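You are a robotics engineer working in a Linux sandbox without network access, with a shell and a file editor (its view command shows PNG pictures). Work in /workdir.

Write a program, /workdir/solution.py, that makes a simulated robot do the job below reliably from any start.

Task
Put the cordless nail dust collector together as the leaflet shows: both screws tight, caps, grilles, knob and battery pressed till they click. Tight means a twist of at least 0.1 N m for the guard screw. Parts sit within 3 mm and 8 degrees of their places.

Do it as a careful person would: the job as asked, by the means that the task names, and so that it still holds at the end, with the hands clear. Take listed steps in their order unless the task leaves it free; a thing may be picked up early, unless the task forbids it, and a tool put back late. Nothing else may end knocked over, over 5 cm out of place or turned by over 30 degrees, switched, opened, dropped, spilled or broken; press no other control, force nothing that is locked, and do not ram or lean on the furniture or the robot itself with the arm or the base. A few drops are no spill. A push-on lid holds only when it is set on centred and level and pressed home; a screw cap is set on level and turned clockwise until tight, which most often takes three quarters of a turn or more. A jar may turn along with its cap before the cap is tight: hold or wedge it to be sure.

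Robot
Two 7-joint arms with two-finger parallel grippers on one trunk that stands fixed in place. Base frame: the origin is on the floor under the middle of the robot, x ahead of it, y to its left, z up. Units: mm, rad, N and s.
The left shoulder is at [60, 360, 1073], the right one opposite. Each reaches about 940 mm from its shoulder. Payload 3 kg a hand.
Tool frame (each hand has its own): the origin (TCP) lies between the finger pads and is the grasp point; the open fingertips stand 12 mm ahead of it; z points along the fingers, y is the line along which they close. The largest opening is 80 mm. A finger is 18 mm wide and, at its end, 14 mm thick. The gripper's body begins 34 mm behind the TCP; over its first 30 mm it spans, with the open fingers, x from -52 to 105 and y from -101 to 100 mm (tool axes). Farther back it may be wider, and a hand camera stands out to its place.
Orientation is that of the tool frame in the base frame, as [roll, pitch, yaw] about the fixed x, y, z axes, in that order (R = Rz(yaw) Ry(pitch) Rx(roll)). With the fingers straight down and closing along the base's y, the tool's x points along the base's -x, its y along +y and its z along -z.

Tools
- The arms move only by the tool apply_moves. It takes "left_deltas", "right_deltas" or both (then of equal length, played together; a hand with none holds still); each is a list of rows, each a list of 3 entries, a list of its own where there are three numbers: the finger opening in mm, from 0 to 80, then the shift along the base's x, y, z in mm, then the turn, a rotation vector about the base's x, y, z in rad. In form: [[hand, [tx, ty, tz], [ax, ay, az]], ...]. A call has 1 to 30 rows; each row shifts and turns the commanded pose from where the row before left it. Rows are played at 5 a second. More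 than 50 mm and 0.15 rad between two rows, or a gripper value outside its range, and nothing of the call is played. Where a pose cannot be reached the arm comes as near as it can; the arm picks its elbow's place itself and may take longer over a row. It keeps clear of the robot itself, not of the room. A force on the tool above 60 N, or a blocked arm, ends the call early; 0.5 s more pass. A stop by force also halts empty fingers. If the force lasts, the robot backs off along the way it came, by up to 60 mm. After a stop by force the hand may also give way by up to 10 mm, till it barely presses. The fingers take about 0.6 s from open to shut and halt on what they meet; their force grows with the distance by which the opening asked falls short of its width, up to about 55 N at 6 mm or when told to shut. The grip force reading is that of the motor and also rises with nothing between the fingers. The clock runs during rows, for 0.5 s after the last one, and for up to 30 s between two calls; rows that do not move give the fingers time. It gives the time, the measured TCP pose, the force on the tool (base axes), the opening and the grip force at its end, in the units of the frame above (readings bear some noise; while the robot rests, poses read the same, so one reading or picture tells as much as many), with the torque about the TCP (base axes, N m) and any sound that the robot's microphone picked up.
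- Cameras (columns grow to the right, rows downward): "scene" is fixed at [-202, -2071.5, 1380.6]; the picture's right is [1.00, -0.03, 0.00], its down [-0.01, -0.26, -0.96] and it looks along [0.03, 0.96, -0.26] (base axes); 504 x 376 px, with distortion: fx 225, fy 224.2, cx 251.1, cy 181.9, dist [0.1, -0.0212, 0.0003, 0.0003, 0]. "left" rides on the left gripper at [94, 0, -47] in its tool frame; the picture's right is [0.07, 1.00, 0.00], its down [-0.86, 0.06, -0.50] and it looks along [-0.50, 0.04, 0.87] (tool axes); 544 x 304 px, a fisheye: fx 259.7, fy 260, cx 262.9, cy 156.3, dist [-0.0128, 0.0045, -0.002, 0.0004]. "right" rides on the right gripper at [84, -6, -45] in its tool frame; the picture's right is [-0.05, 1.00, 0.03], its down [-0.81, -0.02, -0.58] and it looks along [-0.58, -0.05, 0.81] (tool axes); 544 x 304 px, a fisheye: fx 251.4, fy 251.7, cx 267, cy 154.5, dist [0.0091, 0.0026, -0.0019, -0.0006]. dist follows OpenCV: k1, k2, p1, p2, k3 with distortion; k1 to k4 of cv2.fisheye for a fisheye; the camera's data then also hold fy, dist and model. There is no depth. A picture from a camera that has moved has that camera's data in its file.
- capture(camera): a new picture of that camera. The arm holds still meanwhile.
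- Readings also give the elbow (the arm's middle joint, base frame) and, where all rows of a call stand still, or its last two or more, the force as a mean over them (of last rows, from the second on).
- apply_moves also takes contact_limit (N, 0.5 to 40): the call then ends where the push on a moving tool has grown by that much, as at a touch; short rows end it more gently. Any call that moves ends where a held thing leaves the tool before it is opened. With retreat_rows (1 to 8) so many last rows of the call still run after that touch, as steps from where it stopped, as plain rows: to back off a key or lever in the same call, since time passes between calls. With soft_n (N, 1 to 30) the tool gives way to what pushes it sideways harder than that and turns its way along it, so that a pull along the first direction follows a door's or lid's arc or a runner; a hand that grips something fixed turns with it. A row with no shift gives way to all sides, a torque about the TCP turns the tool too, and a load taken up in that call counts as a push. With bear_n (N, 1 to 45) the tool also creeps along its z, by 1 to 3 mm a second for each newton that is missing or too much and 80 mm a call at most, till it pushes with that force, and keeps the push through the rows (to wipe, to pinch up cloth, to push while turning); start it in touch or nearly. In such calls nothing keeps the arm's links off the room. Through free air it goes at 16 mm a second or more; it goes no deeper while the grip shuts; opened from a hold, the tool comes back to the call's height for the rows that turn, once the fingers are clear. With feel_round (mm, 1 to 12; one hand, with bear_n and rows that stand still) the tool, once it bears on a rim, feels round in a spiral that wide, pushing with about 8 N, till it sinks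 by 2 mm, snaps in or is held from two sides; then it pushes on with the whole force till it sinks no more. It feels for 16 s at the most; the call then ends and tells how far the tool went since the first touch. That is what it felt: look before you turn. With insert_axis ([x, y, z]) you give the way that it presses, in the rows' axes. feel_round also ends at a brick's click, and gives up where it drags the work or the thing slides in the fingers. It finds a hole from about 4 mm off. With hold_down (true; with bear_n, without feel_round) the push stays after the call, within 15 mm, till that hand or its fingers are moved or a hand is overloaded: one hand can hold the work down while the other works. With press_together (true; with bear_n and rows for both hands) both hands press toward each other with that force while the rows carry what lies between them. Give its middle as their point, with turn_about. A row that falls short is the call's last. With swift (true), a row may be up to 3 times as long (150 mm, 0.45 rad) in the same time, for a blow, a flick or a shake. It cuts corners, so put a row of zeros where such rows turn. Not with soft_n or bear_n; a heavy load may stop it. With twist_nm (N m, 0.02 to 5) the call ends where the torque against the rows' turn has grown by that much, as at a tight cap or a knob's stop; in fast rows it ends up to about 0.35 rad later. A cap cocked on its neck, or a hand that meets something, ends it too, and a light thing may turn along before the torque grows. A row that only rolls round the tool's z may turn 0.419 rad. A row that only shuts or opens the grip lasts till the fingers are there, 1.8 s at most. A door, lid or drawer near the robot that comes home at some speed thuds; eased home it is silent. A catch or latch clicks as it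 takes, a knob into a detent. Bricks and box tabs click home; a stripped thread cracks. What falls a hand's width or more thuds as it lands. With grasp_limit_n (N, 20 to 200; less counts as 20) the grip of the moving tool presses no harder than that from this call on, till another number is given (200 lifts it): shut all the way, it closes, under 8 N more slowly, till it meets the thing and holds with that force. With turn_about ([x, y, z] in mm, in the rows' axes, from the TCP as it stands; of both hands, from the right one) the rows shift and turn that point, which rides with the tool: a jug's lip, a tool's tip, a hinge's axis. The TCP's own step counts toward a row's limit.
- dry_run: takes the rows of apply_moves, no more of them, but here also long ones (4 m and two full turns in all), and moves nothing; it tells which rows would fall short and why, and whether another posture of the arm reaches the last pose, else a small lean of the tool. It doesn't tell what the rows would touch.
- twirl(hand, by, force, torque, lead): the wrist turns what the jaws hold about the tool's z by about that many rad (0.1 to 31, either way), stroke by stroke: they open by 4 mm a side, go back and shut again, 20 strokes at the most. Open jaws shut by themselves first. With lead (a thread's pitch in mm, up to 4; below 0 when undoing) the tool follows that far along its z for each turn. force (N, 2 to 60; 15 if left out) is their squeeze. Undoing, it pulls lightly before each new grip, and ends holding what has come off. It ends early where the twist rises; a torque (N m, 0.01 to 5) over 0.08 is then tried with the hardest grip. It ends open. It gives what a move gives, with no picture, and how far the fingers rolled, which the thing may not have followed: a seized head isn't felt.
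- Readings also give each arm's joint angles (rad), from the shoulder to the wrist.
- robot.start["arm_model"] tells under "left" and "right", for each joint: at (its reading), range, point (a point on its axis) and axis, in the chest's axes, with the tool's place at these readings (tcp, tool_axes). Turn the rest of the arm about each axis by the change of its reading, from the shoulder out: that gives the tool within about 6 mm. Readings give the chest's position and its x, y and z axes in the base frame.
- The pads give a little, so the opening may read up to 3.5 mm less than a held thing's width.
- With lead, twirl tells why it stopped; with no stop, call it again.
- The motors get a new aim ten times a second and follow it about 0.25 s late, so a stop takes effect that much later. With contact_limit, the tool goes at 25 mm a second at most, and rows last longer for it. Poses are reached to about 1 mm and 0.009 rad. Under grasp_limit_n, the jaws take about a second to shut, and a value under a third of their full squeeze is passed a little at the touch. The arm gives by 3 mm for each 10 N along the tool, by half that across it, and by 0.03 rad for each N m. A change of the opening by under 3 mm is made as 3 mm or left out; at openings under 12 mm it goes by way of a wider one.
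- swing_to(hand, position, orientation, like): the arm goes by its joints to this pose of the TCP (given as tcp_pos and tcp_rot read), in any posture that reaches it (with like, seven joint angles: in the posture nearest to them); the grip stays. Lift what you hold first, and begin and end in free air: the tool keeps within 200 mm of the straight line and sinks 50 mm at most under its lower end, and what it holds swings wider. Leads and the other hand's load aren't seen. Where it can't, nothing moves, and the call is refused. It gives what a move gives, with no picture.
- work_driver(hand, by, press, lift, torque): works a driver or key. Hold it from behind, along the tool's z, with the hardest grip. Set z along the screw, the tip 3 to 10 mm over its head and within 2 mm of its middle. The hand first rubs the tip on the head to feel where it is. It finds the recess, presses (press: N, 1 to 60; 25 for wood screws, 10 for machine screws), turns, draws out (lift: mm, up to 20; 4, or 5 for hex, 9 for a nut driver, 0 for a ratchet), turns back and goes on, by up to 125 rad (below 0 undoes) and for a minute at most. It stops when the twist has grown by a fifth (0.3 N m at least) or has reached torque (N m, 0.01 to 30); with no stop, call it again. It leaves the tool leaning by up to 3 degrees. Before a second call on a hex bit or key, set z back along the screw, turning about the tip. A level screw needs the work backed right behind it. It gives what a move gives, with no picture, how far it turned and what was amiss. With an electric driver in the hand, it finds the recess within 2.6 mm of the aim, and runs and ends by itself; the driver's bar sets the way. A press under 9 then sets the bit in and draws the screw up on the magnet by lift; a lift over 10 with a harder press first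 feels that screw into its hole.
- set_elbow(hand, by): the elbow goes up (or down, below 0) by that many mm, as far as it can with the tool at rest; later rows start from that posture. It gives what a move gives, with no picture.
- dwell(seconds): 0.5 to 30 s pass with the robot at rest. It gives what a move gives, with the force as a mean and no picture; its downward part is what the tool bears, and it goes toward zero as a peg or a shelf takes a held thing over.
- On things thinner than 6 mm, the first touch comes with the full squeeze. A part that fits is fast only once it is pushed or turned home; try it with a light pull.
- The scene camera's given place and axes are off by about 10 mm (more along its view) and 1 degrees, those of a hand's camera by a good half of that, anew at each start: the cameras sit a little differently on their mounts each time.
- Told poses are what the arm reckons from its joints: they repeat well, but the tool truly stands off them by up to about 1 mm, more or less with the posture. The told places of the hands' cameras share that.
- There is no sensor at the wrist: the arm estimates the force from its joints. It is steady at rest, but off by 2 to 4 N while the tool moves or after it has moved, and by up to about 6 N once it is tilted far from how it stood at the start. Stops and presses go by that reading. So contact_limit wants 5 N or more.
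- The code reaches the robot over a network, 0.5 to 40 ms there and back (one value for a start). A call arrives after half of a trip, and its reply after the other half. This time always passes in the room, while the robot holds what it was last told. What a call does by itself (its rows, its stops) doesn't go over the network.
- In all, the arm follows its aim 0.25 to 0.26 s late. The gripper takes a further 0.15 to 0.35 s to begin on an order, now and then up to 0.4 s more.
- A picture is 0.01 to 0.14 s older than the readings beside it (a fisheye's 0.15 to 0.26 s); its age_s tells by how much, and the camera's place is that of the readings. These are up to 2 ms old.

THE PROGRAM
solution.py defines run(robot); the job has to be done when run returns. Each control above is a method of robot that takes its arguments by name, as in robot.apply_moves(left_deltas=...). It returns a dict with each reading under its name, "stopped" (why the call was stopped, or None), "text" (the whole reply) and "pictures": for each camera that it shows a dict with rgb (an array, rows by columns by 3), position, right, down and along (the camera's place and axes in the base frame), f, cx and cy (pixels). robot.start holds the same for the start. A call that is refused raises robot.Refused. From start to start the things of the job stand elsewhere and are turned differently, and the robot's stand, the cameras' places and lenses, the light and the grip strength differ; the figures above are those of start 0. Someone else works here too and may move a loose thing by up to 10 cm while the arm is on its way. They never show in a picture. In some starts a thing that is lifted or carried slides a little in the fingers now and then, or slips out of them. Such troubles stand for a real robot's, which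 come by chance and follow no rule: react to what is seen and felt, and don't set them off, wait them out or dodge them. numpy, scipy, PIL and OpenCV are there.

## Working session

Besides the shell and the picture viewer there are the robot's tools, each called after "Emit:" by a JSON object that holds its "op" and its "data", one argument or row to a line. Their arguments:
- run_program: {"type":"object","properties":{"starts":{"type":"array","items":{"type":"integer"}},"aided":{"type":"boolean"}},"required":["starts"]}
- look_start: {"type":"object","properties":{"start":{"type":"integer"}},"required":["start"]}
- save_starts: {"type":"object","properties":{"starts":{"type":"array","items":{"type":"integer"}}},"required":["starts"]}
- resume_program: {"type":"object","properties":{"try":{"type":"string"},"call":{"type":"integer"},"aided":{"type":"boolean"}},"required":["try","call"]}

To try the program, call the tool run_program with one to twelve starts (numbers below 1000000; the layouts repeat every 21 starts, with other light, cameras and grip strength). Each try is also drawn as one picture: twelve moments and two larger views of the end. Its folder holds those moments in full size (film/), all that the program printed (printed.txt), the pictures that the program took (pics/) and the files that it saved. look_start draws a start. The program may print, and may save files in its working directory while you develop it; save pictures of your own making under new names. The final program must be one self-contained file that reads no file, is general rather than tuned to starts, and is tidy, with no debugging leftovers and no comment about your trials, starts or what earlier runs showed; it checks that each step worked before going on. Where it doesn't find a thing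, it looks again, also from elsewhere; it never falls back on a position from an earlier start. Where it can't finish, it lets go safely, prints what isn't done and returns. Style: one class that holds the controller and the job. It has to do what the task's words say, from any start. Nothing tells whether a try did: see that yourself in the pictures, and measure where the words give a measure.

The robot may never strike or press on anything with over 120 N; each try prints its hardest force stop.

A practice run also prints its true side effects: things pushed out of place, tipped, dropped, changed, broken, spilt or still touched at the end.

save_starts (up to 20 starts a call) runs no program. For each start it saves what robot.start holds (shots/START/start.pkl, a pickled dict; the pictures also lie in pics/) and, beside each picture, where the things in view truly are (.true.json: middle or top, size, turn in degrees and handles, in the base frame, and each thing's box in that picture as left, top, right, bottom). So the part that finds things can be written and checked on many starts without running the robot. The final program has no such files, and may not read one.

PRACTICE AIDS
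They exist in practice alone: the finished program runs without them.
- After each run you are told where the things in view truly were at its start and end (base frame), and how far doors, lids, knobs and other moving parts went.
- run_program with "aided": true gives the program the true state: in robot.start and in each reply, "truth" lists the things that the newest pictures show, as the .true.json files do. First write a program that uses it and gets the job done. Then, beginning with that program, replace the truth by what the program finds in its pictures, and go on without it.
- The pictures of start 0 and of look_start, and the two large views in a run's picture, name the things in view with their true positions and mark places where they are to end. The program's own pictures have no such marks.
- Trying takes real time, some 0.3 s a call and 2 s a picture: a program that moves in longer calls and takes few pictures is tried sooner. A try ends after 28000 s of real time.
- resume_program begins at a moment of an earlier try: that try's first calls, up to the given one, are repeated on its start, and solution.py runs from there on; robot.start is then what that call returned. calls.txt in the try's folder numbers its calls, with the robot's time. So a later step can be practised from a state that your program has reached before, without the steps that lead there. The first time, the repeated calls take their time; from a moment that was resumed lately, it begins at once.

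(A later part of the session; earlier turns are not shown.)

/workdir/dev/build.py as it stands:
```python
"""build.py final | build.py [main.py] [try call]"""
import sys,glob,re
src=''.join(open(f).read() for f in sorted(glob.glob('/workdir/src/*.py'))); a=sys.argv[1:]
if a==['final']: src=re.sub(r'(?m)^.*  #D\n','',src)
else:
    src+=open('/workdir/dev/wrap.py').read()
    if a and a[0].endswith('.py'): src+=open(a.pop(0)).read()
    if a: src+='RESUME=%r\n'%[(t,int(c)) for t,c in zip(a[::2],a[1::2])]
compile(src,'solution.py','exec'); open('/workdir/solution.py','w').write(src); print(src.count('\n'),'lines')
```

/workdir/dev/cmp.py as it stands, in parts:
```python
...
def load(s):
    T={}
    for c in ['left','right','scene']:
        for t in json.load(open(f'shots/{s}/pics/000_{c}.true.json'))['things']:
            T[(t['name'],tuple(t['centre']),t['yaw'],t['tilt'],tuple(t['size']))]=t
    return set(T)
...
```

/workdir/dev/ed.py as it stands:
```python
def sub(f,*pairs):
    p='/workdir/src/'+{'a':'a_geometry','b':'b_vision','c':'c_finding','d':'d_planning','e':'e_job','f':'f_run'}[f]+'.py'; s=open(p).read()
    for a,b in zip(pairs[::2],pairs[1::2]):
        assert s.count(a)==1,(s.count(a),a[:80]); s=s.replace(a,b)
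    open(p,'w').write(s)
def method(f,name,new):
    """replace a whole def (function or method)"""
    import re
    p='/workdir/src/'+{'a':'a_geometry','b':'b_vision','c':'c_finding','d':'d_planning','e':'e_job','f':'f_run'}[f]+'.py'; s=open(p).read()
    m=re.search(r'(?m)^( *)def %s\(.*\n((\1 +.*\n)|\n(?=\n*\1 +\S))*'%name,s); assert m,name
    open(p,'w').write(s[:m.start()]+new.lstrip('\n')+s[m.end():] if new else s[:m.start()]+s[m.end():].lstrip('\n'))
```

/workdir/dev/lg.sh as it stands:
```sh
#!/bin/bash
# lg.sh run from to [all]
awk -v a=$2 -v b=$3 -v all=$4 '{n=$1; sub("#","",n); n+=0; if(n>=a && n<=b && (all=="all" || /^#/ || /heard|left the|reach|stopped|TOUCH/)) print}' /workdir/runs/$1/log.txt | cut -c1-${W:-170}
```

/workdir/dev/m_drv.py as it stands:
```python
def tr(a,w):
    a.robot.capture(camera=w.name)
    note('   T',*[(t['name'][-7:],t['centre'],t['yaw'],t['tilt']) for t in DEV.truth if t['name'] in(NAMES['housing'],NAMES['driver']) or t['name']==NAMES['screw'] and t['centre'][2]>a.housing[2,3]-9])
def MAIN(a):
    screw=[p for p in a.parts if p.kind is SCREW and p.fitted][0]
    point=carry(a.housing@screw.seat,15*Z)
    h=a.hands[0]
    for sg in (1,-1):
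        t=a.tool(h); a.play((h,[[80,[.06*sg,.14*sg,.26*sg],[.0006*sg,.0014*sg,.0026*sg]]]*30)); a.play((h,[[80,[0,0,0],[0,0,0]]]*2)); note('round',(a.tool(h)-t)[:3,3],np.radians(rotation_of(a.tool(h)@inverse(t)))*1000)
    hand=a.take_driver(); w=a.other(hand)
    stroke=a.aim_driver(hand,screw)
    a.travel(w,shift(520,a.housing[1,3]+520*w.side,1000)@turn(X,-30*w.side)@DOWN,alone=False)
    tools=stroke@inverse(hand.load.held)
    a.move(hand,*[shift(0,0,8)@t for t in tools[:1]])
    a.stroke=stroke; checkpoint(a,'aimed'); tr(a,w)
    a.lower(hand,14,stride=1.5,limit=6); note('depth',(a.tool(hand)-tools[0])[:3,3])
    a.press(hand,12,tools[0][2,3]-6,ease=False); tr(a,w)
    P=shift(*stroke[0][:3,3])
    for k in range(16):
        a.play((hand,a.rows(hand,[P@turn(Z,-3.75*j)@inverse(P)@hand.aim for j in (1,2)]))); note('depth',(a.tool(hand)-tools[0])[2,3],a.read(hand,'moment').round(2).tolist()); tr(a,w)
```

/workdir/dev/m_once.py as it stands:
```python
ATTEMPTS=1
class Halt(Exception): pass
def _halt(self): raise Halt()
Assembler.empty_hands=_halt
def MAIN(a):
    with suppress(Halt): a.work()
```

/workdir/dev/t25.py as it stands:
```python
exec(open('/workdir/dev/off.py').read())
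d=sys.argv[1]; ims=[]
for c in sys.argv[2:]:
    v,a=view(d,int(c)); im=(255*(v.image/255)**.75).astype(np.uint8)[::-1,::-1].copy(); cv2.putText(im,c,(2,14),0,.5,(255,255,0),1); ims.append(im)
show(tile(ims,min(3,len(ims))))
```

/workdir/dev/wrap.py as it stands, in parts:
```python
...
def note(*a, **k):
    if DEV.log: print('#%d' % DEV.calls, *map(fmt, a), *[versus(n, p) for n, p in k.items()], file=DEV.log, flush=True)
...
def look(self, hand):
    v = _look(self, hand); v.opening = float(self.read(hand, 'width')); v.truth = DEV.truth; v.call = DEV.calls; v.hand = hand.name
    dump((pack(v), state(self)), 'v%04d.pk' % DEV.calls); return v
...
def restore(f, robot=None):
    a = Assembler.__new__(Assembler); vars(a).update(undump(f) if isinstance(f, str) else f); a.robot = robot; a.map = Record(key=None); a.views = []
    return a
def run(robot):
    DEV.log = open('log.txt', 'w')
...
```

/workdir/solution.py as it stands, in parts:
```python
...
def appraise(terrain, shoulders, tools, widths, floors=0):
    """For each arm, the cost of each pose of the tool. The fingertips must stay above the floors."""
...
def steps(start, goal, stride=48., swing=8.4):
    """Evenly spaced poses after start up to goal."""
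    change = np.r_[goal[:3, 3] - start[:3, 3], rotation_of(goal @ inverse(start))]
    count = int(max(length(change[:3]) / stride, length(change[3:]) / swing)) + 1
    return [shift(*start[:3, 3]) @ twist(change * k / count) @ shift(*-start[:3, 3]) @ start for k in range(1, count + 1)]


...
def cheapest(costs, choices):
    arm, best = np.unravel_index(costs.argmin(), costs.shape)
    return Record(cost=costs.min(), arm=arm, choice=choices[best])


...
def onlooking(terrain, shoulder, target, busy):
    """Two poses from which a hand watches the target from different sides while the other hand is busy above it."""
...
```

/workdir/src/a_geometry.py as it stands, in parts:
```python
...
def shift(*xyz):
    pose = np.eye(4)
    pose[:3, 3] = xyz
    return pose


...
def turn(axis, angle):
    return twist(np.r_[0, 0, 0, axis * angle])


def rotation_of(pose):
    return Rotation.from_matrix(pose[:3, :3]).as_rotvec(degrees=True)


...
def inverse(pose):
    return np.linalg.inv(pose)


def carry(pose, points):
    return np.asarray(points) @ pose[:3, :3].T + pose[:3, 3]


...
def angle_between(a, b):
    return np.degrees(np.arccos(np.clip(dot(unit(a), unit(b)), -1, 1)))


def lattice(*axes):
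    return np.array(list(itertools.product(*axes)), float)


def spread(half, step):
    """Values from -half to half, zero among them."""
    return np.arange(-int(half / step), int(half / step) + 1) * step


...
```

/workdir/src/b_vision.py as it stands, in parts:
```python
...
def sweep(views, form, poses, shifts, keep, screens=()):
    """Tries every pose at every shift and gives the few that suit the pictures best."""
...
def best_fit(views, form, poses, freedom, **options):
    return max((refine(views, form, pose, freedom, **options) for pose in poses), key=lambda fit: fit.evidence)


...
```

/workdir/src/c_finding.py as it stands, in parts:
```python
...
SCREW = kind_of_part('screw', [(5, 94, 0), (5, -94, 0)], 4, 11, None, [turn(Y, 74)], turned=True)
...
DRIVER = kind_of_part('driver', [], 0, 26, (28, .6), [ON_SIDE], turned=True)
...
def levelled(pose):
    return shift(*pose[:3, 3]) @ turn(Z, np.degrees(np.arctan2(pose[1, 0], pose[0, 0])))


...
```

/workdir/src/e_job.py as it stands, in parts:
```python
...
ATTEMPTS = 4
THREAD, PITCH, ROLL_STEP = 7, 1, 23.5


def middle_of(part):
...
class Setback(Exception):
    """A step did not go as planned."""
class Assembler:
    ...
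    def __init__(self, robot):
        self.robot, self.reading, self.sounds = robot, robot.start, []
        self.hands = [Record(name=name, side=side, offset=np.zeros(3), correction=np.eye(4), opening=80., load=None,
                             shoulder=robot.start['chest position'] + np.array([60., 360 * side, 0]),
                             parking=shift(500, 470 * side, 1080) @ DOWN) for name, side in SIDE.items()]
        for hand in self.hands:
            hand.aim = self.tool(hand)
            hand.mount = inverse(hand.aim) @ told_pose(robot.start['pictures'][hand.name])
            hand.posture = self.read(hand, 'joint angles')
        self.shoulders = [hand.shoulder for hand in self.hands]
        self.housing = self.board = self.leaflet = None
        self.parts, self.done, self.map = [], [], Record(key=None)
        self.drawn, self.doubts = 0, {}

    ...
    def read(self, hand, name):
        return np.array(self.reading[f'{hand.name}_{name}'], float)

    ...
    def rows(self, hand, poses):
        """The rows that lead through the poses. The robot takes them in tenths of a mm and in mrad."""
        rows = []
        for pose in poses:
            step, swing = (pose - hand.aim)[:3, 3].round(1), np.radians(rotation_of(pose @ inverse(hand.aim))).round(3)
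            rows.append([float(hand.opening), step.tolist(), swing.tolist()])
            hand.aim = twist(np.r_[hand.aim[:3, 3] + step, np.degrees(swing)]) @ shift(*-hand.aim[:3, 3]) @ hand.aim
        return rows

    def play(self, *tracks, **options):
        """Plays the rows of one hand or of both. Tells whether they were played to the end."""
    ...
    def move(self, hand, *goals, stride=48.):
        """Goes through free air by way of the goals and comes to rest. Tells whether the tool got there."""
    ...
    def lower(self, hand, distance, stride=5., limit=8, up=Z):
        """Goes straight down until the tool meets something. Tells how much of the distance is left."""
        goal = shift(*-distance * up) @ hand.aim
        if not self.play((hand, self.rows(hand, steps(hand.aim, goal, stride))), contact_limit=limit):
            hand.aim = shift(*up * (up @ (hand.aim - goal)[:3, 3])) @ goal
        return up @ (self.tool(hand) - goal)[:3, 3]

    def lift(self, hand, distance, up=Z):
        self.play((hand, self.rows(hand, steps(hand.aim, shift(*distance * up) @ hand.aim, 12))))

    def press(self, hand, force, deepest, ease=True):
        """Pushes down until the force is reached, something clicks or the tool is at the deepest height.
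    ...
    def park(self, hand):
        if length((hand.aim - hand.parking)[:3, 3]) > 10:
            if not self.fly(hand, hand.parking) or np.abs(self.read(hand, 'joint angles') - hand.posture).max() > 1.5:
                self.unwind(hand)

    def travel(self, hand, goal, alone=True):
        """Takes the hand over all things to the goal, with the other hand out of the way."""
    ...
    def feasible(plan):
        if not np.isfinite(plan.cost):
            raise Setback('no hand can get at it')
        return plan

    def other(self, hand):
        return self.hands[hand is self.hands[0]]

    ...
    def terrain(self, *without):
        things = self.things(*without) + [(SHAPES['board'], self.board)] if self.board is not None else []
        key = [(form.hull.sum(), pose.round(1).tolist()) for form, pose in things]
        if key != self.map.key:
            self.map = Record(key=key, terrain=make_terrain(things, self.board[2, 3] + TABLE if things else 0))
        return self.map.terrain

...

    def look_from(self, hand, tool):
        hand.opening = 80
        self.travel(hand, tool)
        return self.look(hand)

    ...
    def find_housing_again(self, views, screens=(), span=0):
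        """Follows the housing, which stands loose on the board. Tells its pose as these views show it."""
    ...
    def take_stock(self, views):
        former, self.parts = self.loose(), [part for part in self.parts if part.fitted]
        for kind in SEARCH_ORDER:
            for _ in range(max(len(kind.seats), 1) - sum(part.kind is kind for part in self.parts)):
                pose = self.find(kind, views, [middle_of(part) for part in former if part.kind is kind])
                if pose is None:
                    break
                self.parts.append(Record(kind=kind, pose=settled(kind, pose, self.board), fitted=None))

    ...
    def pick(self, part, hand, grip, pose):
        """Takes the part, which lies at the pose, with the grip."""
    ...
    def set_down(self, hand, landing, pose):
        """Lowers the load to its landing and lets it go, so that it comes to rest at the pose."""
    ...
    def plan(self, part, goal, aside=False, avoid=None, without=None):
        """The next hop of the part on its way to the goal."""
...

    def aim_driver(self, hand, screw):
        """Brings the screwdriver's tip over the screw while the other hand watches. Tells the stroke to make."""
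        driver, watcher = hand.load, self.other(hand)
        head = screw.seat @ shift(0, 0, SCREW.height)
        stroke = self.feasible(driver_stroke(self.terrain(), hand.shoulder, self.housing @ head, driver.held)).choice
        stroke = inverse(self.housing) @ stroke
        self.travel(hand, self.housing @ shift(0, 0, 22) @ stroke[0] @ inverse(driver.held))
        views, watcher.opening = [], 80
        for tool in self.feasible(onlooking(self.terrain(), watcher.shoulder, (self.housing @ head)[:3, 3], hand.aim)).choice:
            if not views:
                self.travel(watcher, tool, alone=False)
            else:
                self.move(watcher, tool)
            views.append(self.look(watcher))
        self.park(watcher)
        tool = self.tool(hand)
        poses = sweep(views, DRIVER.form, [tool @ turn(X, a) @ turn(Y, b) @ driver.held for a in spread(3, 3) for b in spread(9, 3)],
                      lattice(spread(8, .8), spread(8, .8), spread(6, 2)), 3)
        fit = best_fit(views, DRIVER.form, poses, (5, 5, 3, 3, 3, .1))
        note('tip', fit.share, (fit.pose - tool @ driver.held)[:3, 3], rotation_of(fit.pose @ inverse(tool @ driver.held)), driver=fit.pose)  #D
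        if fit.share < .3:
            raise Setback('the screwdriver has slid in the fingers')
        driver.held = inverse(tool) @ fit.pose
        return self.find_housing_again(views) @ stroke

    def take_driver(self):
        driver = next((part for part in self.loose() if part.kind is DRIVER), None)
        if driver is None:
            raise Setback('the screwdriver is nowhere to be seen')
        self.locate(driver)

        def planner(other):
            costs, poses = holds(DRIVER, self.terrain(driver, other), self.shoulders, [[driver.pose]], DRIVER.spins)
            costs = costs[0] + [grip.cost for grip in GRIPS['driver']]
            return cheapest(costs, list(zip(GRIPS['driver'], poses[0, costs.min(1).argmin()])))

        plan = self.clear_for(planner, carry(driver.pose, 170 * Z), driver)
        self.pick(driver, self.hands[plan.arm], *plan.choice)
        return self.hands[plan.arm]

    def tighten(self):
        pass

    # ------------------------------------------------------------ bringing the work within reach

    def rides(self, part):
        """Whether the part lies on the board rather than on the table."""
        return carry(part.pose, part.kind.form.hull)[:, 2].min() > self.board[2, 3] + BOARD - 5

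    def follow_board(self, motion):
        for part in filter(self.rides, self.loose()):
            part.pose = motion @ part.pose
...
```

```bash
cd /workdir && W=200 dev/lg.sh 034_start4 0 999 all | sed 's/\.0,/,/g;s/\.0\]/]/g'
```

```text
#239 resumed ('032_start4', 239)
  240 l n30 t468/7 [ 503.   474.1 1088.5] F [-0.  0. -2.] M-0.16 w79.9/0 
  241 l n2 t469/8 [ 503.   474.1 1088.5] F [-0.  0. -2.] M-0.16 w79.9/0 
#241 round [2.7 2.5 8.4] [16.6 36.7 77.8]
  242 l n30 t475/12 [ 500.7  471.6 1080.3] F [-2. -0. -1.] M-0.03 w79.9/0 
  243 l n2 t476/13 [ 500.7  471.6 1080.3] F [-2. -0. -1.] M-0.03 w79.9/0 
#243 round [-2.3 -2.5 -8.2] [-12.7 -32.6 -70.7]
  244 r n30 t483/19 [ 544.1 -343.   877.1] F [1. 2. 1.] M0.06 w79.9/0 
  245 r n3 t484/20 [ 544.2 -342.8  876.9] F [1. 2. 1.] M0.05 w79.9/0 
  247 r n7 t486/23 [ 584.1 -451.5  877.5] F [1. 2. 1.] M0.02 w79.9/0 
#248 inspect 0.53 driver@[ 521. -412.  757.] err[0.4 3.5 1.6] t91/0
  249 r n16 t491/28 [ 523.8 -346.3  789.8] F [2. 2. 3.] M0.02 w40.6/0 
#250 pick driver right <[ 523. -347.  759.] [-40.   1.] 88> 0.59 79 [-0.5  2.1  0.1] driver@[ 521. -412.  757.] err[0.4 3.5 1.8] t90/0
  251 r n7 t493/30 [ 524.  -346.1  757.9] F [2. 2. 2.] M-0.01 w40.6/0 conta=8 
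  252 r n2 t494/33 [ 524.  -346.1  757.8] F [2. 2. 2.] M-0.01 w33.0/46 grasp=200 
  253 r n3 t496/35 [ 523.5 -346.7  782.2] F [ 2.  1. -1.] M-0.09 w33.0/47 
  254 r n22 t501/41 [657.8 -38.1 979.5] F [ 0. -0.  0.] M-0.03 w33.0/46 
  255 l n20 t505/46 [675.2  62.8 900.5] F [-1.  1. -2.] M-0.04 w79.9/0 
  257 l n7 t507/50 [593.9  41.2 899.8] F [-1. -1. -3.] M-0.09 w79.9/0 
  259 l n16 t511/56 [ 500.3  471.2 1080.3] F [-1.  0. -3.] M-0.26 w79.9/0 
#259 tip 0.51 [-3.1  7.9  1.8] [ 2.5  0.7 -0. ] driver@[656. -34. 915.] err[-1.1  1.4  5.6] t3/90
#259 housing 0 0.69 [-0.3 -2.5 -0.5 -0.  -0.   0.1]
  260 l n9 t514/60 [521.1 387.4 999.8] F [-0.  0. -2.] M0.00 w79.9/0 
  261 r n2 t515/62 [658.5 -40.8 963.5] F [-0.  0.  0.] M-0.15 w33.0/46 
#261 ===== aimed
#262    T ('wdriver', [658, -41, 893], -77, 87) ('housing', [650, -131, 766], -92, 0)
  263 r n10 t516/66 [658.3 -41.1 960. ] F [ 0. -0.  1.] M0.04 w33.0/46 conta=6 TOUCH6
#263 depth [-0.1 -0.1  3.9]
  264 r n1 t517/69 [658.  -41.5 960. ] F [ 0. -0. 10.] M0.08 w33.0/46 
  265 r n1 t518/71 [658.3 -41.8 960.1] F [ 0. -0. 12.] M0.11 w33.0/46 
#266    T ('wdriver', [659, -42, 890], -74, 87) ('housing', [650, -131, 766], -92, 0)
  267 r n2 t519/75 [658.2 -41.6 960.1] F [-1. -1. 10.] M0.06 w33.0/47 
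#267 depth 3.98 [-0.03, -0.14, 0.06]
#268    T ('wdriver', [658, -42, 890], -86, 87) ('housing', [650, -131, 766], -92, 0)
  269 r n2 t520/79 [657.7 -42.1 960. ] F [-2. -0.  9.] M-0.03 w33.0/46 
#269 depth 3.88 [0.43, -0.38, -0.03]
#270    T ('wdriver', [658, -42, 890], -93, 87) ('housing', [650, -131, 766], -92, 0)
  271 r n2 t521/82 [657.4 -42.2 960.1] F [-2.  1. 10.] M0.02 w33.0/46 
#271 depth 3.98 [0.46, -0.07, 0.02]
#272    T ('wdriver', [657, -42, 890], -103, 87) ('housing', [650, -131, 766], -92, 0)
  273 r n2 t522/86 [657.4 -42.1 960. ] F [-2.  0. 10.] M-0.18 w33.0/46 
#273 depth 3.88 [0.21, 0.03, -0.18]
#274    T ('wdriver', [657, -42, 890], -114, 87) ('housing', [650, -131, 766], -92, 0)
  275 r n2 t522/90 [656.4 -40.6 959.7] F [-2.  1. 10.] M-0.21 w33.0/46 
#275 depth 3.58 [0.48, -0.02, -0.21]
#276    T ('wdriver', [656, -41, 889], -117, 87) ('housing', [650, -131, 766], -92, 0)
  277 r n2 t523/94 [655.8 -40.7 959.1] F [-1. -0.  9.] M0.03 w33.0/46 
#277 depth 2.98 [0.31, 0.02, 0.03]
#278    T ('wdriver', [655, -41, 889], -125, 87) ('housing', [650, -131, 766], -92, 0)
  279 r n2 t524/98 [655.1 -40.7 958.9] F [ 2.  1. 11.] M0.08 w33.0/46 
#279 depth 2.78 [0.22, -0.51, 0.08]
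#280    T ('wdriver', [655, -41, 889], -131, 87) ('housing', [650, -131, 766], -92, 0)
  281 r n2 t525/103 [655.1 -40.5 958.9] F [ 0. -0.  8.] M0.41 w33.0/46 
#281 depth 2.78 [0.26, -0.43, 0.41]
#282    T ('wdriver', [655, -40, 889], -141, 87) ('housing', [650, -131, 766], -92, 0)
  283 r n2 t526/108 [654.8 -39.7 959.1] F [-1.  0.  9.] M0.50 w33.0/46 
#283 depth 2.98 [0.28, -0.29, 0.5]
#284    T ('wdriver', [654, -40, 889], -147, 87) ('housing', [650, -131, 766], -92, 0)
  285 r n2 t527/112 [654.5 -39.8 959.1] F [1. 0. 7.] M0.69 w33.0/46 
#285 depth 2.98 [0.4, -0.19, 0.69]
#286    T ('wdriver', [654, -40, 889], -156, 87) ('housing', [650, -131, 766], -92, 0)
  287 r n2 t528/116 [654.7 -39.4 959.2] F [-0. -0.  8.] M0.73 w33.0/45 
#287 depth 3.08 [0.13, -0.04, 0.73]
#288    T ('wdriver', [654, -39, 889], -164, 87) ('housing', [650, -131, 766], -92, 0)
  289 r n2 t529/120 [654.8 -38.8 959.1] F [-1.  0.  8.] M0.85 w33.0/45 
#289 depth 2.98 [0.17, -0.05, 0.85]
#290    T ('wdriver', [654, -39, 889], -171, 87) ('housing', [650, -131, 766], -92, 0)
  291 r n2 t530/124 [654.8 -38.8 959.1] F [-1.  1.  8.] M0.75 w33.0/46 
#291 depth 2.98 [0.27, 0.02, 0.75]
#292    T ('wdriver', [654, -38, 889], -180, 87) ('housing', [650, -131, 766], -92, 0)
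  293 r n2 t531/128 [654.9 -38.5 959.1] F [0. 0. 8.] M1.04 w33.0/46 
#293 depth 2.98 [0.46, -0.01, 1.04]
#294    T ('wdriver', [654, -38, 889], 172, 87) ('housing', [650, -131, 766], -92, 0)
  295 r n2 t532/132 [654.3 -39.6 959.2] F [-1.  1. 11.] M0.93 w33.0/46 
#295 depth 3.08 [0.53, -0.09, 0.93]
#296    T ('wdriver', [653, -38, 889], 160, 87) ('housing', [650, -131, 766], -92, 0)
  297 r n2 t533/135 [653.5 -39.7 959.2] F [-1.  2. 11.] M0.97 w33.0/46 right hand out of reach, approached as far as the arm can: row 1 (row 1: joint 5, 6 at its end (1 is at the shoulder); short by 1
#297 depth 3.08 [0.54, 0.12, 0.97]
#298    T ('wdriver', [653, -38, 889], 156, 87) ('housing', [650, -131, 766], -92, 0)
```

```bash
cd /workdir
python3 - <<'E'
exec(open('/workdir/dev/ed.py').read())
sub('e','''takes them in tenths of a mm and in mrad''','''takes them in tenths of a mm''','inverse(hand.aim))).round(3)','inverse(hand.aim))).round(4)')
s=open('/workdir/dev/m_drv.py').read()
s=s[:s.index("    h=a.hands[0]")]+s[s.index("    hand=a.take_driver()"):s.index("    a.stroke=")]+'''
    def go(t): a.play((hand,a.rows(hand,steps(hand.aim,t)))); return float(a.read(hand,'moment')[2])
    def M(tag,ts): note(tag,' '.join('%.2f'%go(t) for t in ts))
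    M('hover cw',shift(0,0,14)@tools); M('hover back',shift(0,0,14)@tools[::-1]); M('hover cw',shift(0,0,14)@tools);
    a.move(hand,*shift(0,0,14)@tools[::-1])
    a.lower(hand,22,stride=2,limit=6); a.press(hand,12,tools[0][2,3]-6,ease=False); o=shift(*(hand.aim-tools[0])[:3,3])
    M('loaded',o@tools[:10]); M('still',[hand.aim]*5); P=shift(*stroke[0][:3,3])
    M('eased',[P@turn(Z,3)@inverse(P)@hand.aim]*5); a.lift(hand,20); M('lifted',[hand.aim]*5); a.lift(hand,30); tr(a,w)
'''
open('/workdir/dev/m_drv.py','w').write(s)
E
python3 dev/build.py dev/m_drv.py 032_start4 239 032_start18 257
```

```text
1789 lines
```

Emit:
{"op": "resume_program", "data": {
  "try": "032_start4",
  "call": 239,
  "aided": true
}}

```text
start 4: the program ran to its end; ended at 564 s after 88 calls; force stops 0; side effects: dx driver is still touched; dx board hangs over the edge; picture: runs/035_start4/film.png
truly, at the start (base frame, mm): fan guard middle [859.0, 193.0, 751.0], turned -69.0 degrees; fan wheel middle [659.0, 290.0, 748.0], turned 146.0 degrees; filter cartridge middle [841.0, -332.0, 749.0], turned 27.0 degrees; fan wheel middle [577.0, 27.0, 748.0], turned -9.0 degrees; filter cartridge middle [821.0, -425.0, 749.0], turned 81.0 degrees; wrist rest middle [583.0, 198.0, 756.0], turned 80.0 degrees; hub cap middle [575.0, -86.0, 744.0], turned -113.0 degrees; guard screw middle [676.0, -453.0, 744.0], turned -76.0 degrees; filter grille middle [839.0, -522.0, 745.0], turned 163.0 degrees; hub cap middle [728.0, 240.0, 744.0], turned 120.0 degrees; guard screw middle [674.0, -416.0, 744.0], turned -62.0 degrees; filter grille middle [647.0, -557.0, 745.0], turned 18.0 degrees; speed knob middle [882.0, -39.0, 747.0], turned 137.0 degrees; battery pack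 middle [726.0, -435.0, 749.0], turned -102.0 degrees; dust collector housing middle [733.0, -132.0, 766.0], turned -92.0 degrees; dust collector board middle [728.0, -132.0, 741.0], turned -92.0 degrees
truly, at the end (base frame, mm): fan guard middle [655.0, -131.0, 793.0], turned -92.0 degrees; fan wheel middle [656.0, -90.0, 760.0], turned 134.0 degrees; filter cartridge middle [760.0, -329.0, 749.0], turned 28.0 degrees; fan wheel middle [653.0, -172.0, 760.0], turned 45.0 degrees; filter cartridge middle [740.0, -422.0, 749.0], turned 82.0 degrees; wrist rest middle [500.0, 201.0, 756.0], turned 80.0 degrees; hub cap middle [653.0, -172.0, 775.0], turned 137.0 degrees; filter grille middle [759.0, -519.0, 745.0], turned 164.0 degrees; hub cap middle [656.0, -90.0, 775.0], turned 131.0 degrees; guard screw middle [658.0, -37.0, 782.0], turned 23.0 degrees; filter grille middle [567.0, -556.0, 745.0], turned 18.0 degrees; speed knob middle [799.0, -37.0, 747.0], turned 137.0 degrees; battery pack middle [645.0, -433.0, 749.0], turned -102.0 degrees; cross screwdriver middle [653.0, -41.0, 937.0], turned -142.0 degrees; dust collector housing middle [650.0, -131.0, 766.0], turned -92.0 degrees; dust collector board middle [644.0, -130.0, 741.0], turned -92.0 degrees
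sim 564 real 168 cpu 3 calls 327
```

```bash
cd /workdir && W=200 dev/lg.sh 035_start4 0 999 | sed 's/\.0,/,/g;s/\.0\]/]/g'
```

```text
#239 resumed ('032_start4', 239)
#244 inspect 0.54 driver@[ 522. -412.  756.] err[0.6 3.5 1.3] t91/0
#246 pick driver right <[ 524. -341.  759.] [-40.   1.] 88> 0.63 75 [-0.9  2.3  0.3] driver@[ 522. -412.  757.] err[0.6 3.5 1.8] t90/0
#255 tip 0.53 [-5.   9.2  1.7] [2.9 1.7 2.3] driver@[656. -33. 914.] err[-1.2  1.9  5.4] t3/90
#255 housing 0 0.63 [-0.5 -2.  -0.9 -0.1 -0.   0.2]
  269 r n2 t512/61 [655.4 -38.6 975.1] F [ 0.  1. -0.] M-0.12 w32.7/46 right hand out of reach, approached as far as the arm can: row 2 (row 2: joint 5, 6 at its end (1 is at the shoulder); short by 1
  270 r n2 t512/62 [654.4 -39.7 973.7] F [0. 1. 0.] M-0.17 w32.7/46 right hand out of reach, approached as far as the arm can: row 1 (row 1: joint 5, 6 at its end (1 is at the shoulder); short by 2.0 
#270 hover cw 0.12 -0.02 0.14 0.10 -0.03 -0.04 -0.10 -0.19 -0.30 -0.27 -0.23 -0.12 -0.17
  271 r n2 t513/63 [653.9 -40.7 973.6] F [ 2.  2. -0.] M-0.33 w32.7/46 right hand out of reach, approached as far as the arm can: row 1 (row 1: joint 5, 6 at its end (1 is at the shoulder); short by 3
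  272 r n1 t514/64 [654.4 -41.1 973.5] F [ 2.  3. -1.] M-0.36 w32.7/46 right hand out of reach, approached as far as the arm can: row 1 (row 1: joint 5, 6 at its end (1 is at the shoulder); short by 4
  281 r n2 t522/73 [655.4 -39.9 975.5] F [-1. -0. -2.] M-0.14 w32.7/46 right hand out of reach, approached as far as the arm can: row 1 (row 1: joint 6, 7 at its end (1 is at the shoulder); short by 1
  282 r n3 t522/74 [654.1 -39.8 975.1] F [ 0.  1. -2.] M-0.03 w32.7/46 right hand out of reach, approached as far as the arm can: row 1 (row 1: joint 6, 7 at its end (1 is at the shoulder); short by 2
  283 r n4 t523/75 [652.8 -39.7 974. ] F [-1.  1. -2.] M-0.12 w32.7/46 right hand out of reach, approached as far as the arm can: row 1 (row 1: joint 6, 7 at its end (1 is at the shoulder); short by 1
#283 hover back -0.33 -0.36 -0.37 -0.10 -0.15 0.08 0.04 -0.13 0.02 -0.14 -0.14 -0.03 -0.12
  284 r n4 t524/76 [653.1 -39.  973.8] F [-1.  1. -2.] M-0.13 w32.7/46 right hand out of reach, approached as far as the arm can: row 1 (row 1: joint 6, 7 at its end (1 is at the shoulder); short by 2
  285 r n3 t525/76 [652.  -39.1 973.6] F [-1.  0. -1.] M-0.13 w32.7/46 right hand out of reach, approached as far as the arm can: row 1 (row 1: joint 6, 7 at its end (1 is at the shoulder); short by 2
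  286 r n1 t525/77 [650.5 -39.2 973.2] F [-0. -0. -2.] M-0.11 w32.7/46 right hand out of reach, approached as far as the arm can: row 1 (row 1: joint 6, 7 at its end (1 is at the shoulder); short by 6
  295 r n2 t535/88 [655.5 -39.8 974.6] F [ 0.  1. -1.] M-0.20 w32.7/46 right hand out of reach, approached as far as the arm can: row 2 (row 2: joint 5, 6 at its end (1 is at the shoulder); short by 2
  296 r n2 t536/90 [654.6 -40.2 974.4] F [ 1.  2. -1.] M-0.08 w32.7/46 right hand out of reach, approached as far as the arm can: row 1 (row 1: joint 5, 6 at its end (1 is at the shoulder); short by 2
#296 hover cw -0.13 -0.13 -0.11 -0.05 -0.08 -0.09 0.04 0.04 -0.19 -0.17 -0.35 -0.20 -0.08
  297 r n27 t537/91 [654.5 -40.2 974. ] F [ 1.  2. -1.] M-0.11 w32.7/46 right hand out of reach, approached as far as the arm can: row 1 (row 1: joint 5, 6 at its end (1 is at the shoulder); short by 
  298 r n12 t539/94 [654.5 -40.9 968.1] F [0. 1. 1.] M-0.03 w32.7/46 conta=6 TOUCH6
#309 loaded -0.03 0.02 0.09 0.27 0.08 0.31 0.48 0.52 0.80 0.87
#314 still 0.84 0.84 0.80 0.78 0.76
#319 eased 0.09 0.13 0.13 0.12 0.14
#325 lifted -0.07 -0.07 -0.05 -0.06 -0.08
#327    T ('wdriver', [653, -41, 937], -142, 88) ('housing', [650, -131, 766], -92, 0)
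```

```bash
cd /workdir && python3 - <<'E'
exec(open('/workdir/dev/ed.py').read())
method('d','driver_stroke','''
def driver_stroke(terrain, shoulder, head, held, bearing):
    """The poses of the screwdriver, its tip on a screw's head, along a good quarter of a clockwise turn.

    The fingers point about bearing degrees inward of the arm's own direction, which keeps the wrist bent.
    """
    poses = head @ DRIVER.spins[::-1]
    tools = poses @ inverse(held)
    best = carry(turn(Z, -bearing * np.sign(shoulder[1])), head[:3, 3] - shoulder)
    costs = appraise(terrain, [shoulder], tools, np.full(36, 33))[0] + (angle_between(tools[:, :2, 2], best[:2]) / 60) ** 2
    strokes = (np.arange(36)[:, None] + np.arange(11)) % 36
    return cheapest(costs[strokes].mean(1)[None], poses[strokes])
''')
method('e','aim_driver','''
    def aim_driver(self, hand, screw, bearing):
        """Brings the screwdriver's tip over the screw while the other hand watches. Tells the tool's poses for a stroke."""
        driver, watcher = hand.load, self.other(hand)
        head = self.housing @ screw.seat @ shift(0, 0, SCREW.height)
        stroke = inverse(self.housing) @ self.feasible(driver_stroke(self.terrain(), hand.shoulder, head, driver.held, bearing)).choice
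        self.travel(hand, self.housing @ shift(0, 0, 22) @ stroke[0] @ inverse(driver.held))
        first, second = self.feasible(onlooking(self.terrain(), watcher.shoulder, head[:3, 3], hand.aim)).choice
        views = [self.look_from(watcher, first, alone=False)]
        self.move(watcher, second)
        views.append(self.look(watcher))
        self.park(watcher)
        tool = self.tool(hand)
        poses = sweep(views, DRIVER.form, [tool @ turn(X, a) @ turn(Y, b) @ driver.held for a in spread(3, 3) for b in spread(9, 3)],
                      lattice(spread(8, .8), spread(8, .8), spread(6, 2)), 3)
        fit = best_fit(views, DRIVER.form, poses, (5, 5, 3, 3, 3, .1))
        note('tip', fit.share, (fit.pose - tool @ driver.held)[:3, 3], rotation_of(fit.pose @ inverse(tool @ driver.held)), driver=fit.pose)  #D
        if fit.share < .3:
            raise Setback('the screwdriver has slid in the fingers')
        driver.held = inverse(tool) @ fit.pose
        return levelled(self.find_housing_again(views)) @ stroke @ inverse(driver.held)

    def drive(self, hand, stroke):
        """Sets the screwdriver into the screw and makes the stroke. Tells whether the screw came tight."""
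        self.move(hand, shift(0, 0, 14) @ stroke[0])
        self.lower(hand, 22, stride=2, limit=6)
        self.press(hand, 12, stroke[0][2, 3] - 8, ease=False)
        pressed, twists, tight = shift(*(hand.aim - stroke[0])[:3, 3]), [self.read(hand, 'moment')[2]], False
        for before, tool in itertools.pairwise([tool for ends in itertools.pairwise(stroke) for tool in steps(*ends)]):
            if not self.play((hand, self.rows(hand, [pressed @ tool]))):
                break
            twists.append(self.read(hand, 'moment')[2])
            if twists[-1] - np.median(twists[:-3] or twists[:1]) > TIGHT:
                self.play((hand, self.rows(hand, [pressed @ before] * 2)))
                tight = twists[-1] - self.read(hand, 'moment')[2] > .6 * TIGHT
                note('eased', self.read(hand, 'moment')[2])  #D
                if tight:
                    break
                self.play((hand, self.rows(hand, [pressed @ tool])))
        note('twists', ' '.join('%.2f' % t for t in twists), self.read(hand, 'joint angles'))  #D
        self.lift(hand, 30)
        return tight
''')
sub('e','''[tool for ends in itertools.pairwise(stroke) for tool in steps(*ends)]''','''sum((steps(*ends) for ends in itertools.pairwise(stroke)), [stroke[0]])''',
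'''    def look_from(self, hand, tool):
        hand.opening = 80
        self.travel(hand, tool)
''','''    def look_from(self, hand, tool, alone=True):
        hand.opening = 80
        self.travel(hand, tool, alone)
''','''THREAD, PITCH, ROLL_STEP = 7, 1, 23.5
''','''THREAD, PITCH, ROLL_STEP = 7, 1, 23.5
TIGHT = .42
''','''        self.pick(driver, self.hands[plan.arm], *plan.choice)
''','''        self.pick(driver, self.hands[plan.arm], *plan.choice)
        driver.pose = self.places.setdefault('driver', driver.pose)
''','self.drawn, self.doubts = 0, {}','self.drawn, self.doubts, self.places = 0, {}, {}',
'fitted=None))','fitted=None, tight=False))')
method('e','tighten','''
    def tighten(self):
        """Tightens both screws with the screwdriver, which the hand holds crosswise, and lays it back in its place."""
        hand = self.take_driver()
        for screw in [part for part in self.parts if part.kind is SCREW]:
            for bearing in (55, 55, 35, 55, 15, 55):
                screw.tight = screw.tight or self.drive(hand, self.aim_driver(hand, screw, bearing))
            if not screw.tight:
                raise Setback('a screw does not come tight')
        self.set_down(hand, hand.load.pose, hand.load.pose)
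''')
s=open('dev/wrap.py').read()
s=s.replace("a.views = []\n    return a","a.views = []\n    vars(a).setdefault('places', {}); [vars(p).setdefault('tight', False) for p in a.parts]\n    return a")
open('dev/wrap.py','w').write(s)
E
python3 -c "import sys;print(sys.version)"; python3 dev/build.py dev/m_once.py
```

```text
3.13.15 (main, Aug  5 2026, 12:25:43) [GCC 15.3.0]
1805 lines
```

Emit:
{"op": "run_program", "data": {
  "starts": [4,18],
  "aided": true
}}

```text
start 4: the program ran to its end; ended at 845 s after 489 calls; force stops 0; side effects: dx board hangs over the edge; picture: runs/036_start4/film.png
truly, at the start (base frame, mm): fan guard middle [859.0, 193.0, 751.0], turned -69.0 degrees; fan wheel middle [659.0, 290.0, 748.0], turned 146.0 degrees; filter cartridge middle [841.0, -332.0, 749.0], turned 27.0 degrees; fan wheel middle [577.0, 27.0, 748.0], turned -9.0 degrees; filter cartridge middle [821.0, -425.0, 749.0], turned 81.0 degrees; wrist rest middle [583.0, 198.0, 756.0], turned 80.0 degrees; hub cap middle [575.0, -86.0, 744.0], turned -113.0 degrees; guard screw middle [676.0, -453.0, 744.0], turned -76.0 degrees; filter grille middle [839.0, -522.0, 745.0], turned 163.0 degrees; hub cap middle [728.0, 240.0, 744.0], turned 120.0 degrees; guard screw middle [674.0, -416.0, 744.0], turned -62.0 degrees; filter grille middle [647.0, -557.0, 745.0], turned 18.0 degrees; speed knob middle [882.0, -39.0, 747.0], turned 137.0 degrees; battery pack middle [726.0, -435.0, 749.0], turned -102.0 degrees; dust collector housing middle [733.0, -132.0, 766.0], turned -92.0 degrees; dust collector board middle [728.0, -132.0, 741.0], turned -92.0 degrees
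truly, at the end (base frame, mm): fan guard middle [650.0, -137.0, 793.0], turned -94.0 degrees; fan wheel middle [653.0, -95.0, 760.0], turned 73.0 degrees; filter cartridge middle [653.0, -96.0, 795.0], turned 86.0 degrees; fan wheel middle [648.0, -177.0, 760.0], turned -41.0 degrees; filter cartridge middle [647.0, -178.0, 795.0], turned 85.0 degrees; wrist rest middle [498.0, 201.0, 756.0], turned 80.0 degrees; hub cap middle [647.0, -177.0, 775.0], turned -82.0 degrees; guard screw middle [644.0, -230.0, 782.0], turned -137.0 degrees; filter grille middle [653.0, -96.0, 804.0], turned 86.0 degrees; hub cap middle [653.0, -96.0, 775.0], turned 6.0 degrees; guard screw middle [656.0, -43.0, 782.0], turned 43.0 degrees; filter grille middle [583.0, -483.0, 745.0], turned -3.0 degrees; speed knob middle [798.0, -36.0, 747.0], turned 137.0 degrees; battery pack middle [644.0, -432.0, 749.0], turned -101.0 degrees; cross screwdriver middle [522.0, -419.0, 755.0], turned -92.0 degrees; dust collector housing middle [645.0, -136.0, 766.0], turned -94.0 degrees
Stopped because it slipped out of the fingers. Not done: fit grille 2, fit battery 1, fit knob 1, fit rest 1
sim 846 real 1162 cpu 71 calls 489

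start 18: the program ran to its end; ended at 650 s after 324 calls; force stops 0; side effects: none; picture: runs/036_start18/film.png
truly, at the start (base frame, mm): fan guard middle [839.0, 240.0, 739.0], turned 74.0 degrees; fan wheel middle [715.0, 333.0, 736.0], turned 141.0 degrees; filter cartridge middle [792.0, -238.0, 737.0], turned 113.0 degrees; fan wheel middle [564.0, 14.0, 736.0], turned 104.0 degrees; filter cartridge middle [787.0, -325.0, 737.0], turned 88.0 degrees; wrist rest middle [632.0, 262.0, 746.0], turned 86.0 degrees; hub cap middle [593.0, -107.0, 732.0], turned 128.0 degrees; filter grille middle [810.0, -431.0, 733.0], turned -13.0 degrees; hub cap middle [584.0, 313.0, 732.0], turned 154.0 degrees; filter grille middle [647.0, -455.0, 733.0], turned 10.0 degrees; speed knob middle [650.0, -343.0, 735.0], turned 99.0 degrees; battery pack middle [721.0, -377.0, 737.0], turned -76.0 degrees; cross screwdriver middle [579.0, -336.0, 743.0], turned -94.0 degrees; dust collector housing middle [720.0, -55.0, 754.0], turned -94.0 degrees; dust collector board middle [715.0, -55.0, 729.0], turned -94.0 degrees
truly, at the end (base frame, mm): fan guard middle [725.0, -56.0, 781.0], turned 86.0 degrees; fan wheel middle [727.0, -15.0, 748.0], turned 106.0 degrees; filter cartridge middle [792.0, -238.0, 737.0], turned 113.0 degrees; fan wheel middle [722.0, -97.0, 748.0], turned 134.0 degrees; filter cartridge middle [787.0, -325.0, 737.0], turned 88.0 degrees; wrist rest middle [632.0, 262.0, 746.0], turned 86.0 degrees; hub cap middle [722.0, -96.0, 763.0], turned 3.0 degrees; guard screw middle [732.0, 38.0, 770.0], turned 90.0 degrees; filter grille middle [810.0, -431.0, 733.0], turned -13.0 degrees; hub cap middle [728.0, -15.0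, 763.0], turned 61.0 degrees; guard screw middle [718.0, -149.0, 770.0], turned 104.0 degrees; filter grille middle [647.0, -455.0, 733.0], turned 10.0 degrees; speed knob middle [650.0, -343.0, 735.0], turned 99.0 degrees; battery pack middle [721.0, -377.0, 737.0], turned -76.0 degrees; cross screwdriver middle [613.0, -342.0, 738.0], turned -103.0 degrees; dust collector housing middle [720.0, -55.0, 754.0], turned -94.0 degrees
Stopped because it slipped out of the fingers. Not done: tighten the screws, fit filter 1, fit filter 2, fit grille 1, fit grille 2, fit battery 1, fit knob 1, fit rest 1
sim 650 real 826 cpu 63 calls 324
```

```bash
cd /workdir && W=230 dev/lg.sh 036_start4 100 999 | grep -vE "housing 0|pick |held|inspect|plan (fan|cap|guard)|slid\?|TOUCH"; dev/lg.sh 036_start4 483 999 all
```

```text
#109 lowered 0.89 of 5.50
  124 r n1 t240/362 [ 652.1 -170.9  791.6] F [-3. -2. 45.] M0.10 w0.0/35 heard: snap
#125 pressed -0.73 ['snap']
#127 seated 0.80 34 [-0.1 -0.4  0.   0.2 -0.1  0. ] cap@[ 652. -171.  775.] err[ 0.3 -0.7  0.3] t0/0
#127 ===== fit cap 2
#143 lowered 0.71 of 5.50
  157 l n1 t281/415 [655.  -87.7 792.2] F [-2. -1. 34.] M-0.35 w0.0/35 heard: snap
#158 pressed -0.42 ['snap']
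#160 seated 0.78 33 [ 0.4  0.1  0.3 -1.   0.8 -0. ] cap@[655. -89. 775.] err[-0.4 -1.2  0.3] t0/0
#160 ===== fit guard 1
#175 lowered -0.25 of 7.00
#180 pressed 0.18 []
#182 seated 0.76 314 [ 0.5 -0.6  0.4 -0.2  0.2 -0.2] guard@[ 654. -130.  794.] err[-0.2 -0.5  0.8] t0/0
#182 ===== fit screw 1
#182 plan screw 2.95 right 2 direct <[ 584. -405.  752.] [-0.  0.] -60> <[654. -32. 803.] [-65. -35.] 118>
#182 plan screw 12.51 right 55 [-62. 278. -40.] <[ 594. -449.  754.] [ 5. 14.] 161> <[602. 157. 754.] [13.  7.] 118>
#187 plan screw 2.95 right 2 direct <[ 586. -405.  752.] [-0.  0.] -60> <[654. -32. 803.] [-65. -35.] 118>
#199 lowered 1.77 of 4.00
#200 felt round -0.23
#202 proud 6
#245 proud -0.23
#245 ===== fit screw 2
#250 plan screw 10.97 right 17 [   9. -388.  -40.] <[ 594. -448.  752.] [0. 0.] -19> <[ 636. -518.  752.] [-0.  0.] 58>
#264 plan screw 2.36 right 2 direct <[ 626. -519.  752.] [ 0. -0.] 4> <[ 651. -229.  803.] [73. 10.] -82>
#275 lowered 1.11 of 4.00
#277 proud 6
#321 proud -0.23
#321 ===== tighten the screws
#337 tip 0.54 [-2.6 -0.7  3.6] [-0.7 -0.   0. ] driver@[655. -38. 917.] err[-4.5  1.4  6. ] t1/88
#345 eased 0.09
#345 twists 0.25 0.41 0.55 0.52 0.80 [-0.3  0.9  0.8  1.5  0.3  1.2 -1.9]
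#354 tip 0.53 [ 0.4 -0.9 -0.6] [ 0.8  0.5 -0. ] driver@[ 651. -229.  913.] err[-2.2  0.4  6.1] t1/88
#379 eased -0.14
#379 twists 0.10 0.06 0.06 0.21 0.05 0.00 0.26 0.12 0.09 -0.14 -0.20 0.07 -0.07 -0.09 0.15 0.00 0.30 0.27 0.33 0.37 0.56 [-0.6  0.4  1.   2.1  2.2  0.  -2.6]
#385 ===== fit filter 1
#385 plan filter 0.01 right 0 direct <[ 738. -422.  762.] [0. 0.] 82> <[654. -91. 808.] [ 0. -0.] 88>
#385 plan filter 0.46 right 2 direct <[ 758. -329.  763.] [-5.  9.] 28> <[654. -90. 809.] [-10.   0.] 88>
#389 plan filter 0.46 right 2 direct <[ 760. -328.  763.] [-5.  9.] 28> <[654. -90. 809.] [-10.   0.] 88>
#400 lowered 7.21 of 6.00
#401 felt round 2.51
#417 pressed -0.33 []
#419 seated 0.86 61 [ 0.6  1.8 -0.   0.2 -0.8  0.1] filter@[655. -91. 796.] err[-0.2 -2.3 -0.2] t0/1
#419 ===== fit filter 2
#423 plan filter 0.01 right 0 direct <[ 739. -421.  762.] [-0.  0.] 82> <[ 652. -173.  808.] [ 0. -0.] 88>
#434 lowered 4.63 of 6.00
#435 felt round 2.13
#449 pressed -0.33 []
#451 seated 0.27 61 [ 0.9  1.3  0.7  0.7 -0.1 -1.6] filter@[ 652. -171.  796.] err[5.1 6.9 0.8] t0/0
#451 ===== fit grille 1
#451 plan grille 0.08 right 1 direct <[ 564. -556.  757.] [0. 0.] 108> <[655. -89. 819.] [0. 0.] -2>
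#451 plan grille 0.04 right 0 direct <[ 756. -520.  757.] [0. 0.] 74> <[655. -89. 819.] [-0. -0.] -2>
#455 plan grille 0.04 right 0 direct <[ 759. -519.  757.] [-0.  0.] 74> <[655. -89. 819.] [-0. -0.] -2>
#462 housing 30 0.72 [-2.9 -7.1 -0.2  0.  -0.  -2.4]
#466 lowered -0.91 of 4.00
  476 r n1 t824/1139 [653.2 -96.7 821.4] F [-3. -0. 21.] M-0.02 w0.0/35 heard: snap
#477 pressed -0.43 ['snap']
#479 seated 0.85 255 [ 0.2 -0.2  0.  -0.5 -0.6 -0.3] grille@[653. -96. 804.] err[ 0.5 -0.5  0.3] t0/0
#479 ===== fit grille 2
#483 plan grille 0.08 right 1 direct <[ 567. -555.  757.] [0. 0.] 108> <[ 647. -178.  819.] [0. 0.] -4>
#489 SETBACK it slipped out of the fingers
#489 ===== end
#483 inspect 0.72 grille@[ 567. -555.  744.] err[-0.3 -0.3 -0.8] t1/0
#483 plan grille 0.08 right 1 direct <[ 567. -555.  757.] [0. 0.] 108> <[ 647. -178.  819.] [0. 0.] -4>
  484 r n20 t838/1153 [ 567.  -555.5  788.4] F [1. 1. 1.] M0.00 w64.0/0 
#485 pick grille right <[ 567. -555.  757.] [0. 0.] 108> 0.73 266 [-0.3 -0.8 -0.3] grille@[ 567. -555.  745.] err[-0.3 -0.3  0.3] t0/0
  486 r n7 t840/1155 [ 566.9 -555.3  756.6] F [0. 0. 3.] M0.13 w64.0/0 conta=8 
  487 r n2 t842/1158 [ 566.9 -555.2  756.6] F [0. 0. 3.] M0.14 w55.4/46 grasp=200 
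  488 r n3 t843/1159 [ 566.8 -555.3  780.3] F [1. 0. 0.] M-0.04 w55.4/46 
  489 r n23 t846/1162 [ 587.4 -461.1  836.7] F [ 0.  1. -0.] M0.04 w0.0/31 stopped in row 8 (right hand): the held thing left the tool; the commanded pose is now the meas
#489 SETBACK it slipped out of the fingers
#489 ===== end
```

```bash
cd /workdir && dev/lg.sh 036_start18 0 999 | grep -E "lowered|felt r|proud|heard"; W=250 dev/lg.sh 036_start18 319 999 all
```

```text
#18 felt right housing@[720. -54. 755.] err[-0.2  0.9  0.7] t0/0
#64 lowered -0.20 of 24.00
#83 lowered 0.37 of 24.00
#102 lowered 0.18 of 5.50
  103 r n1 t225/317 [722.2 -94.4 773.2] F [-1. -1. 10.] M0.24 w15.9/38 heard: snap
#127 lowered 1.49 of 5.50
  128 l n1 t260/357 [727.5 -13.8 772.6] F [ 0.  2. 11.] M0.23 w15.9/38 heard: snap
#151 lowered 0.25 of 7.00
#191 lowered -0.88 of 4.00
#193 proud 6
#236 proud 0.43
#267 lowered -1.16 of 4.00
#269 proud 6
#313 proud 0.08
  324 r n22 t650/826 [ 591.6 -253.   973.8] F [-1. -1.  0.] M0.17 w0.0/24 heard: thud|stopped in row 7 (right hand): the held thing left the tool; the commanded pose is n
  319 r n15 t644/819 [ 584.3 -266.5  779.4] F [0. 1. 1.] M-0.01 w40.8/0 
#320 pick driver right <[ 584. -267.  748.] [-38.   3.] 85> 0.52 74 [-0.2  0.4  0.1] driver@[ 579. -332.  743.] err[-0.1  3.9 -0.3] t88/0
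  321 r n7 t646/821 [ 584.6 -266.5  747.3] F [0. 2. 0.] M0.06 w40.8/0 conta=8 
  322 r n2 t647/823 [ 584.7 -266.2  747.4] F [2. 2. 0.] M0.16 w33.2/38 grasp=200 
  323 r n3 t648/824 [ 584.  -266.4  771.4] F [ 2.  2. -4.] M-0.18 w33.2/37 
  324 r n22 t650/826 [ 591.6 -253.   973.8] F [-1. -1.  0.] M0.17 w0.0/24 heard: thud|stopped in row 7 (right hand): the held thing left the tool; the commanded pose is now the measured one
#324 SETBACK it slipped out of the fingers
#324 ===== end
```

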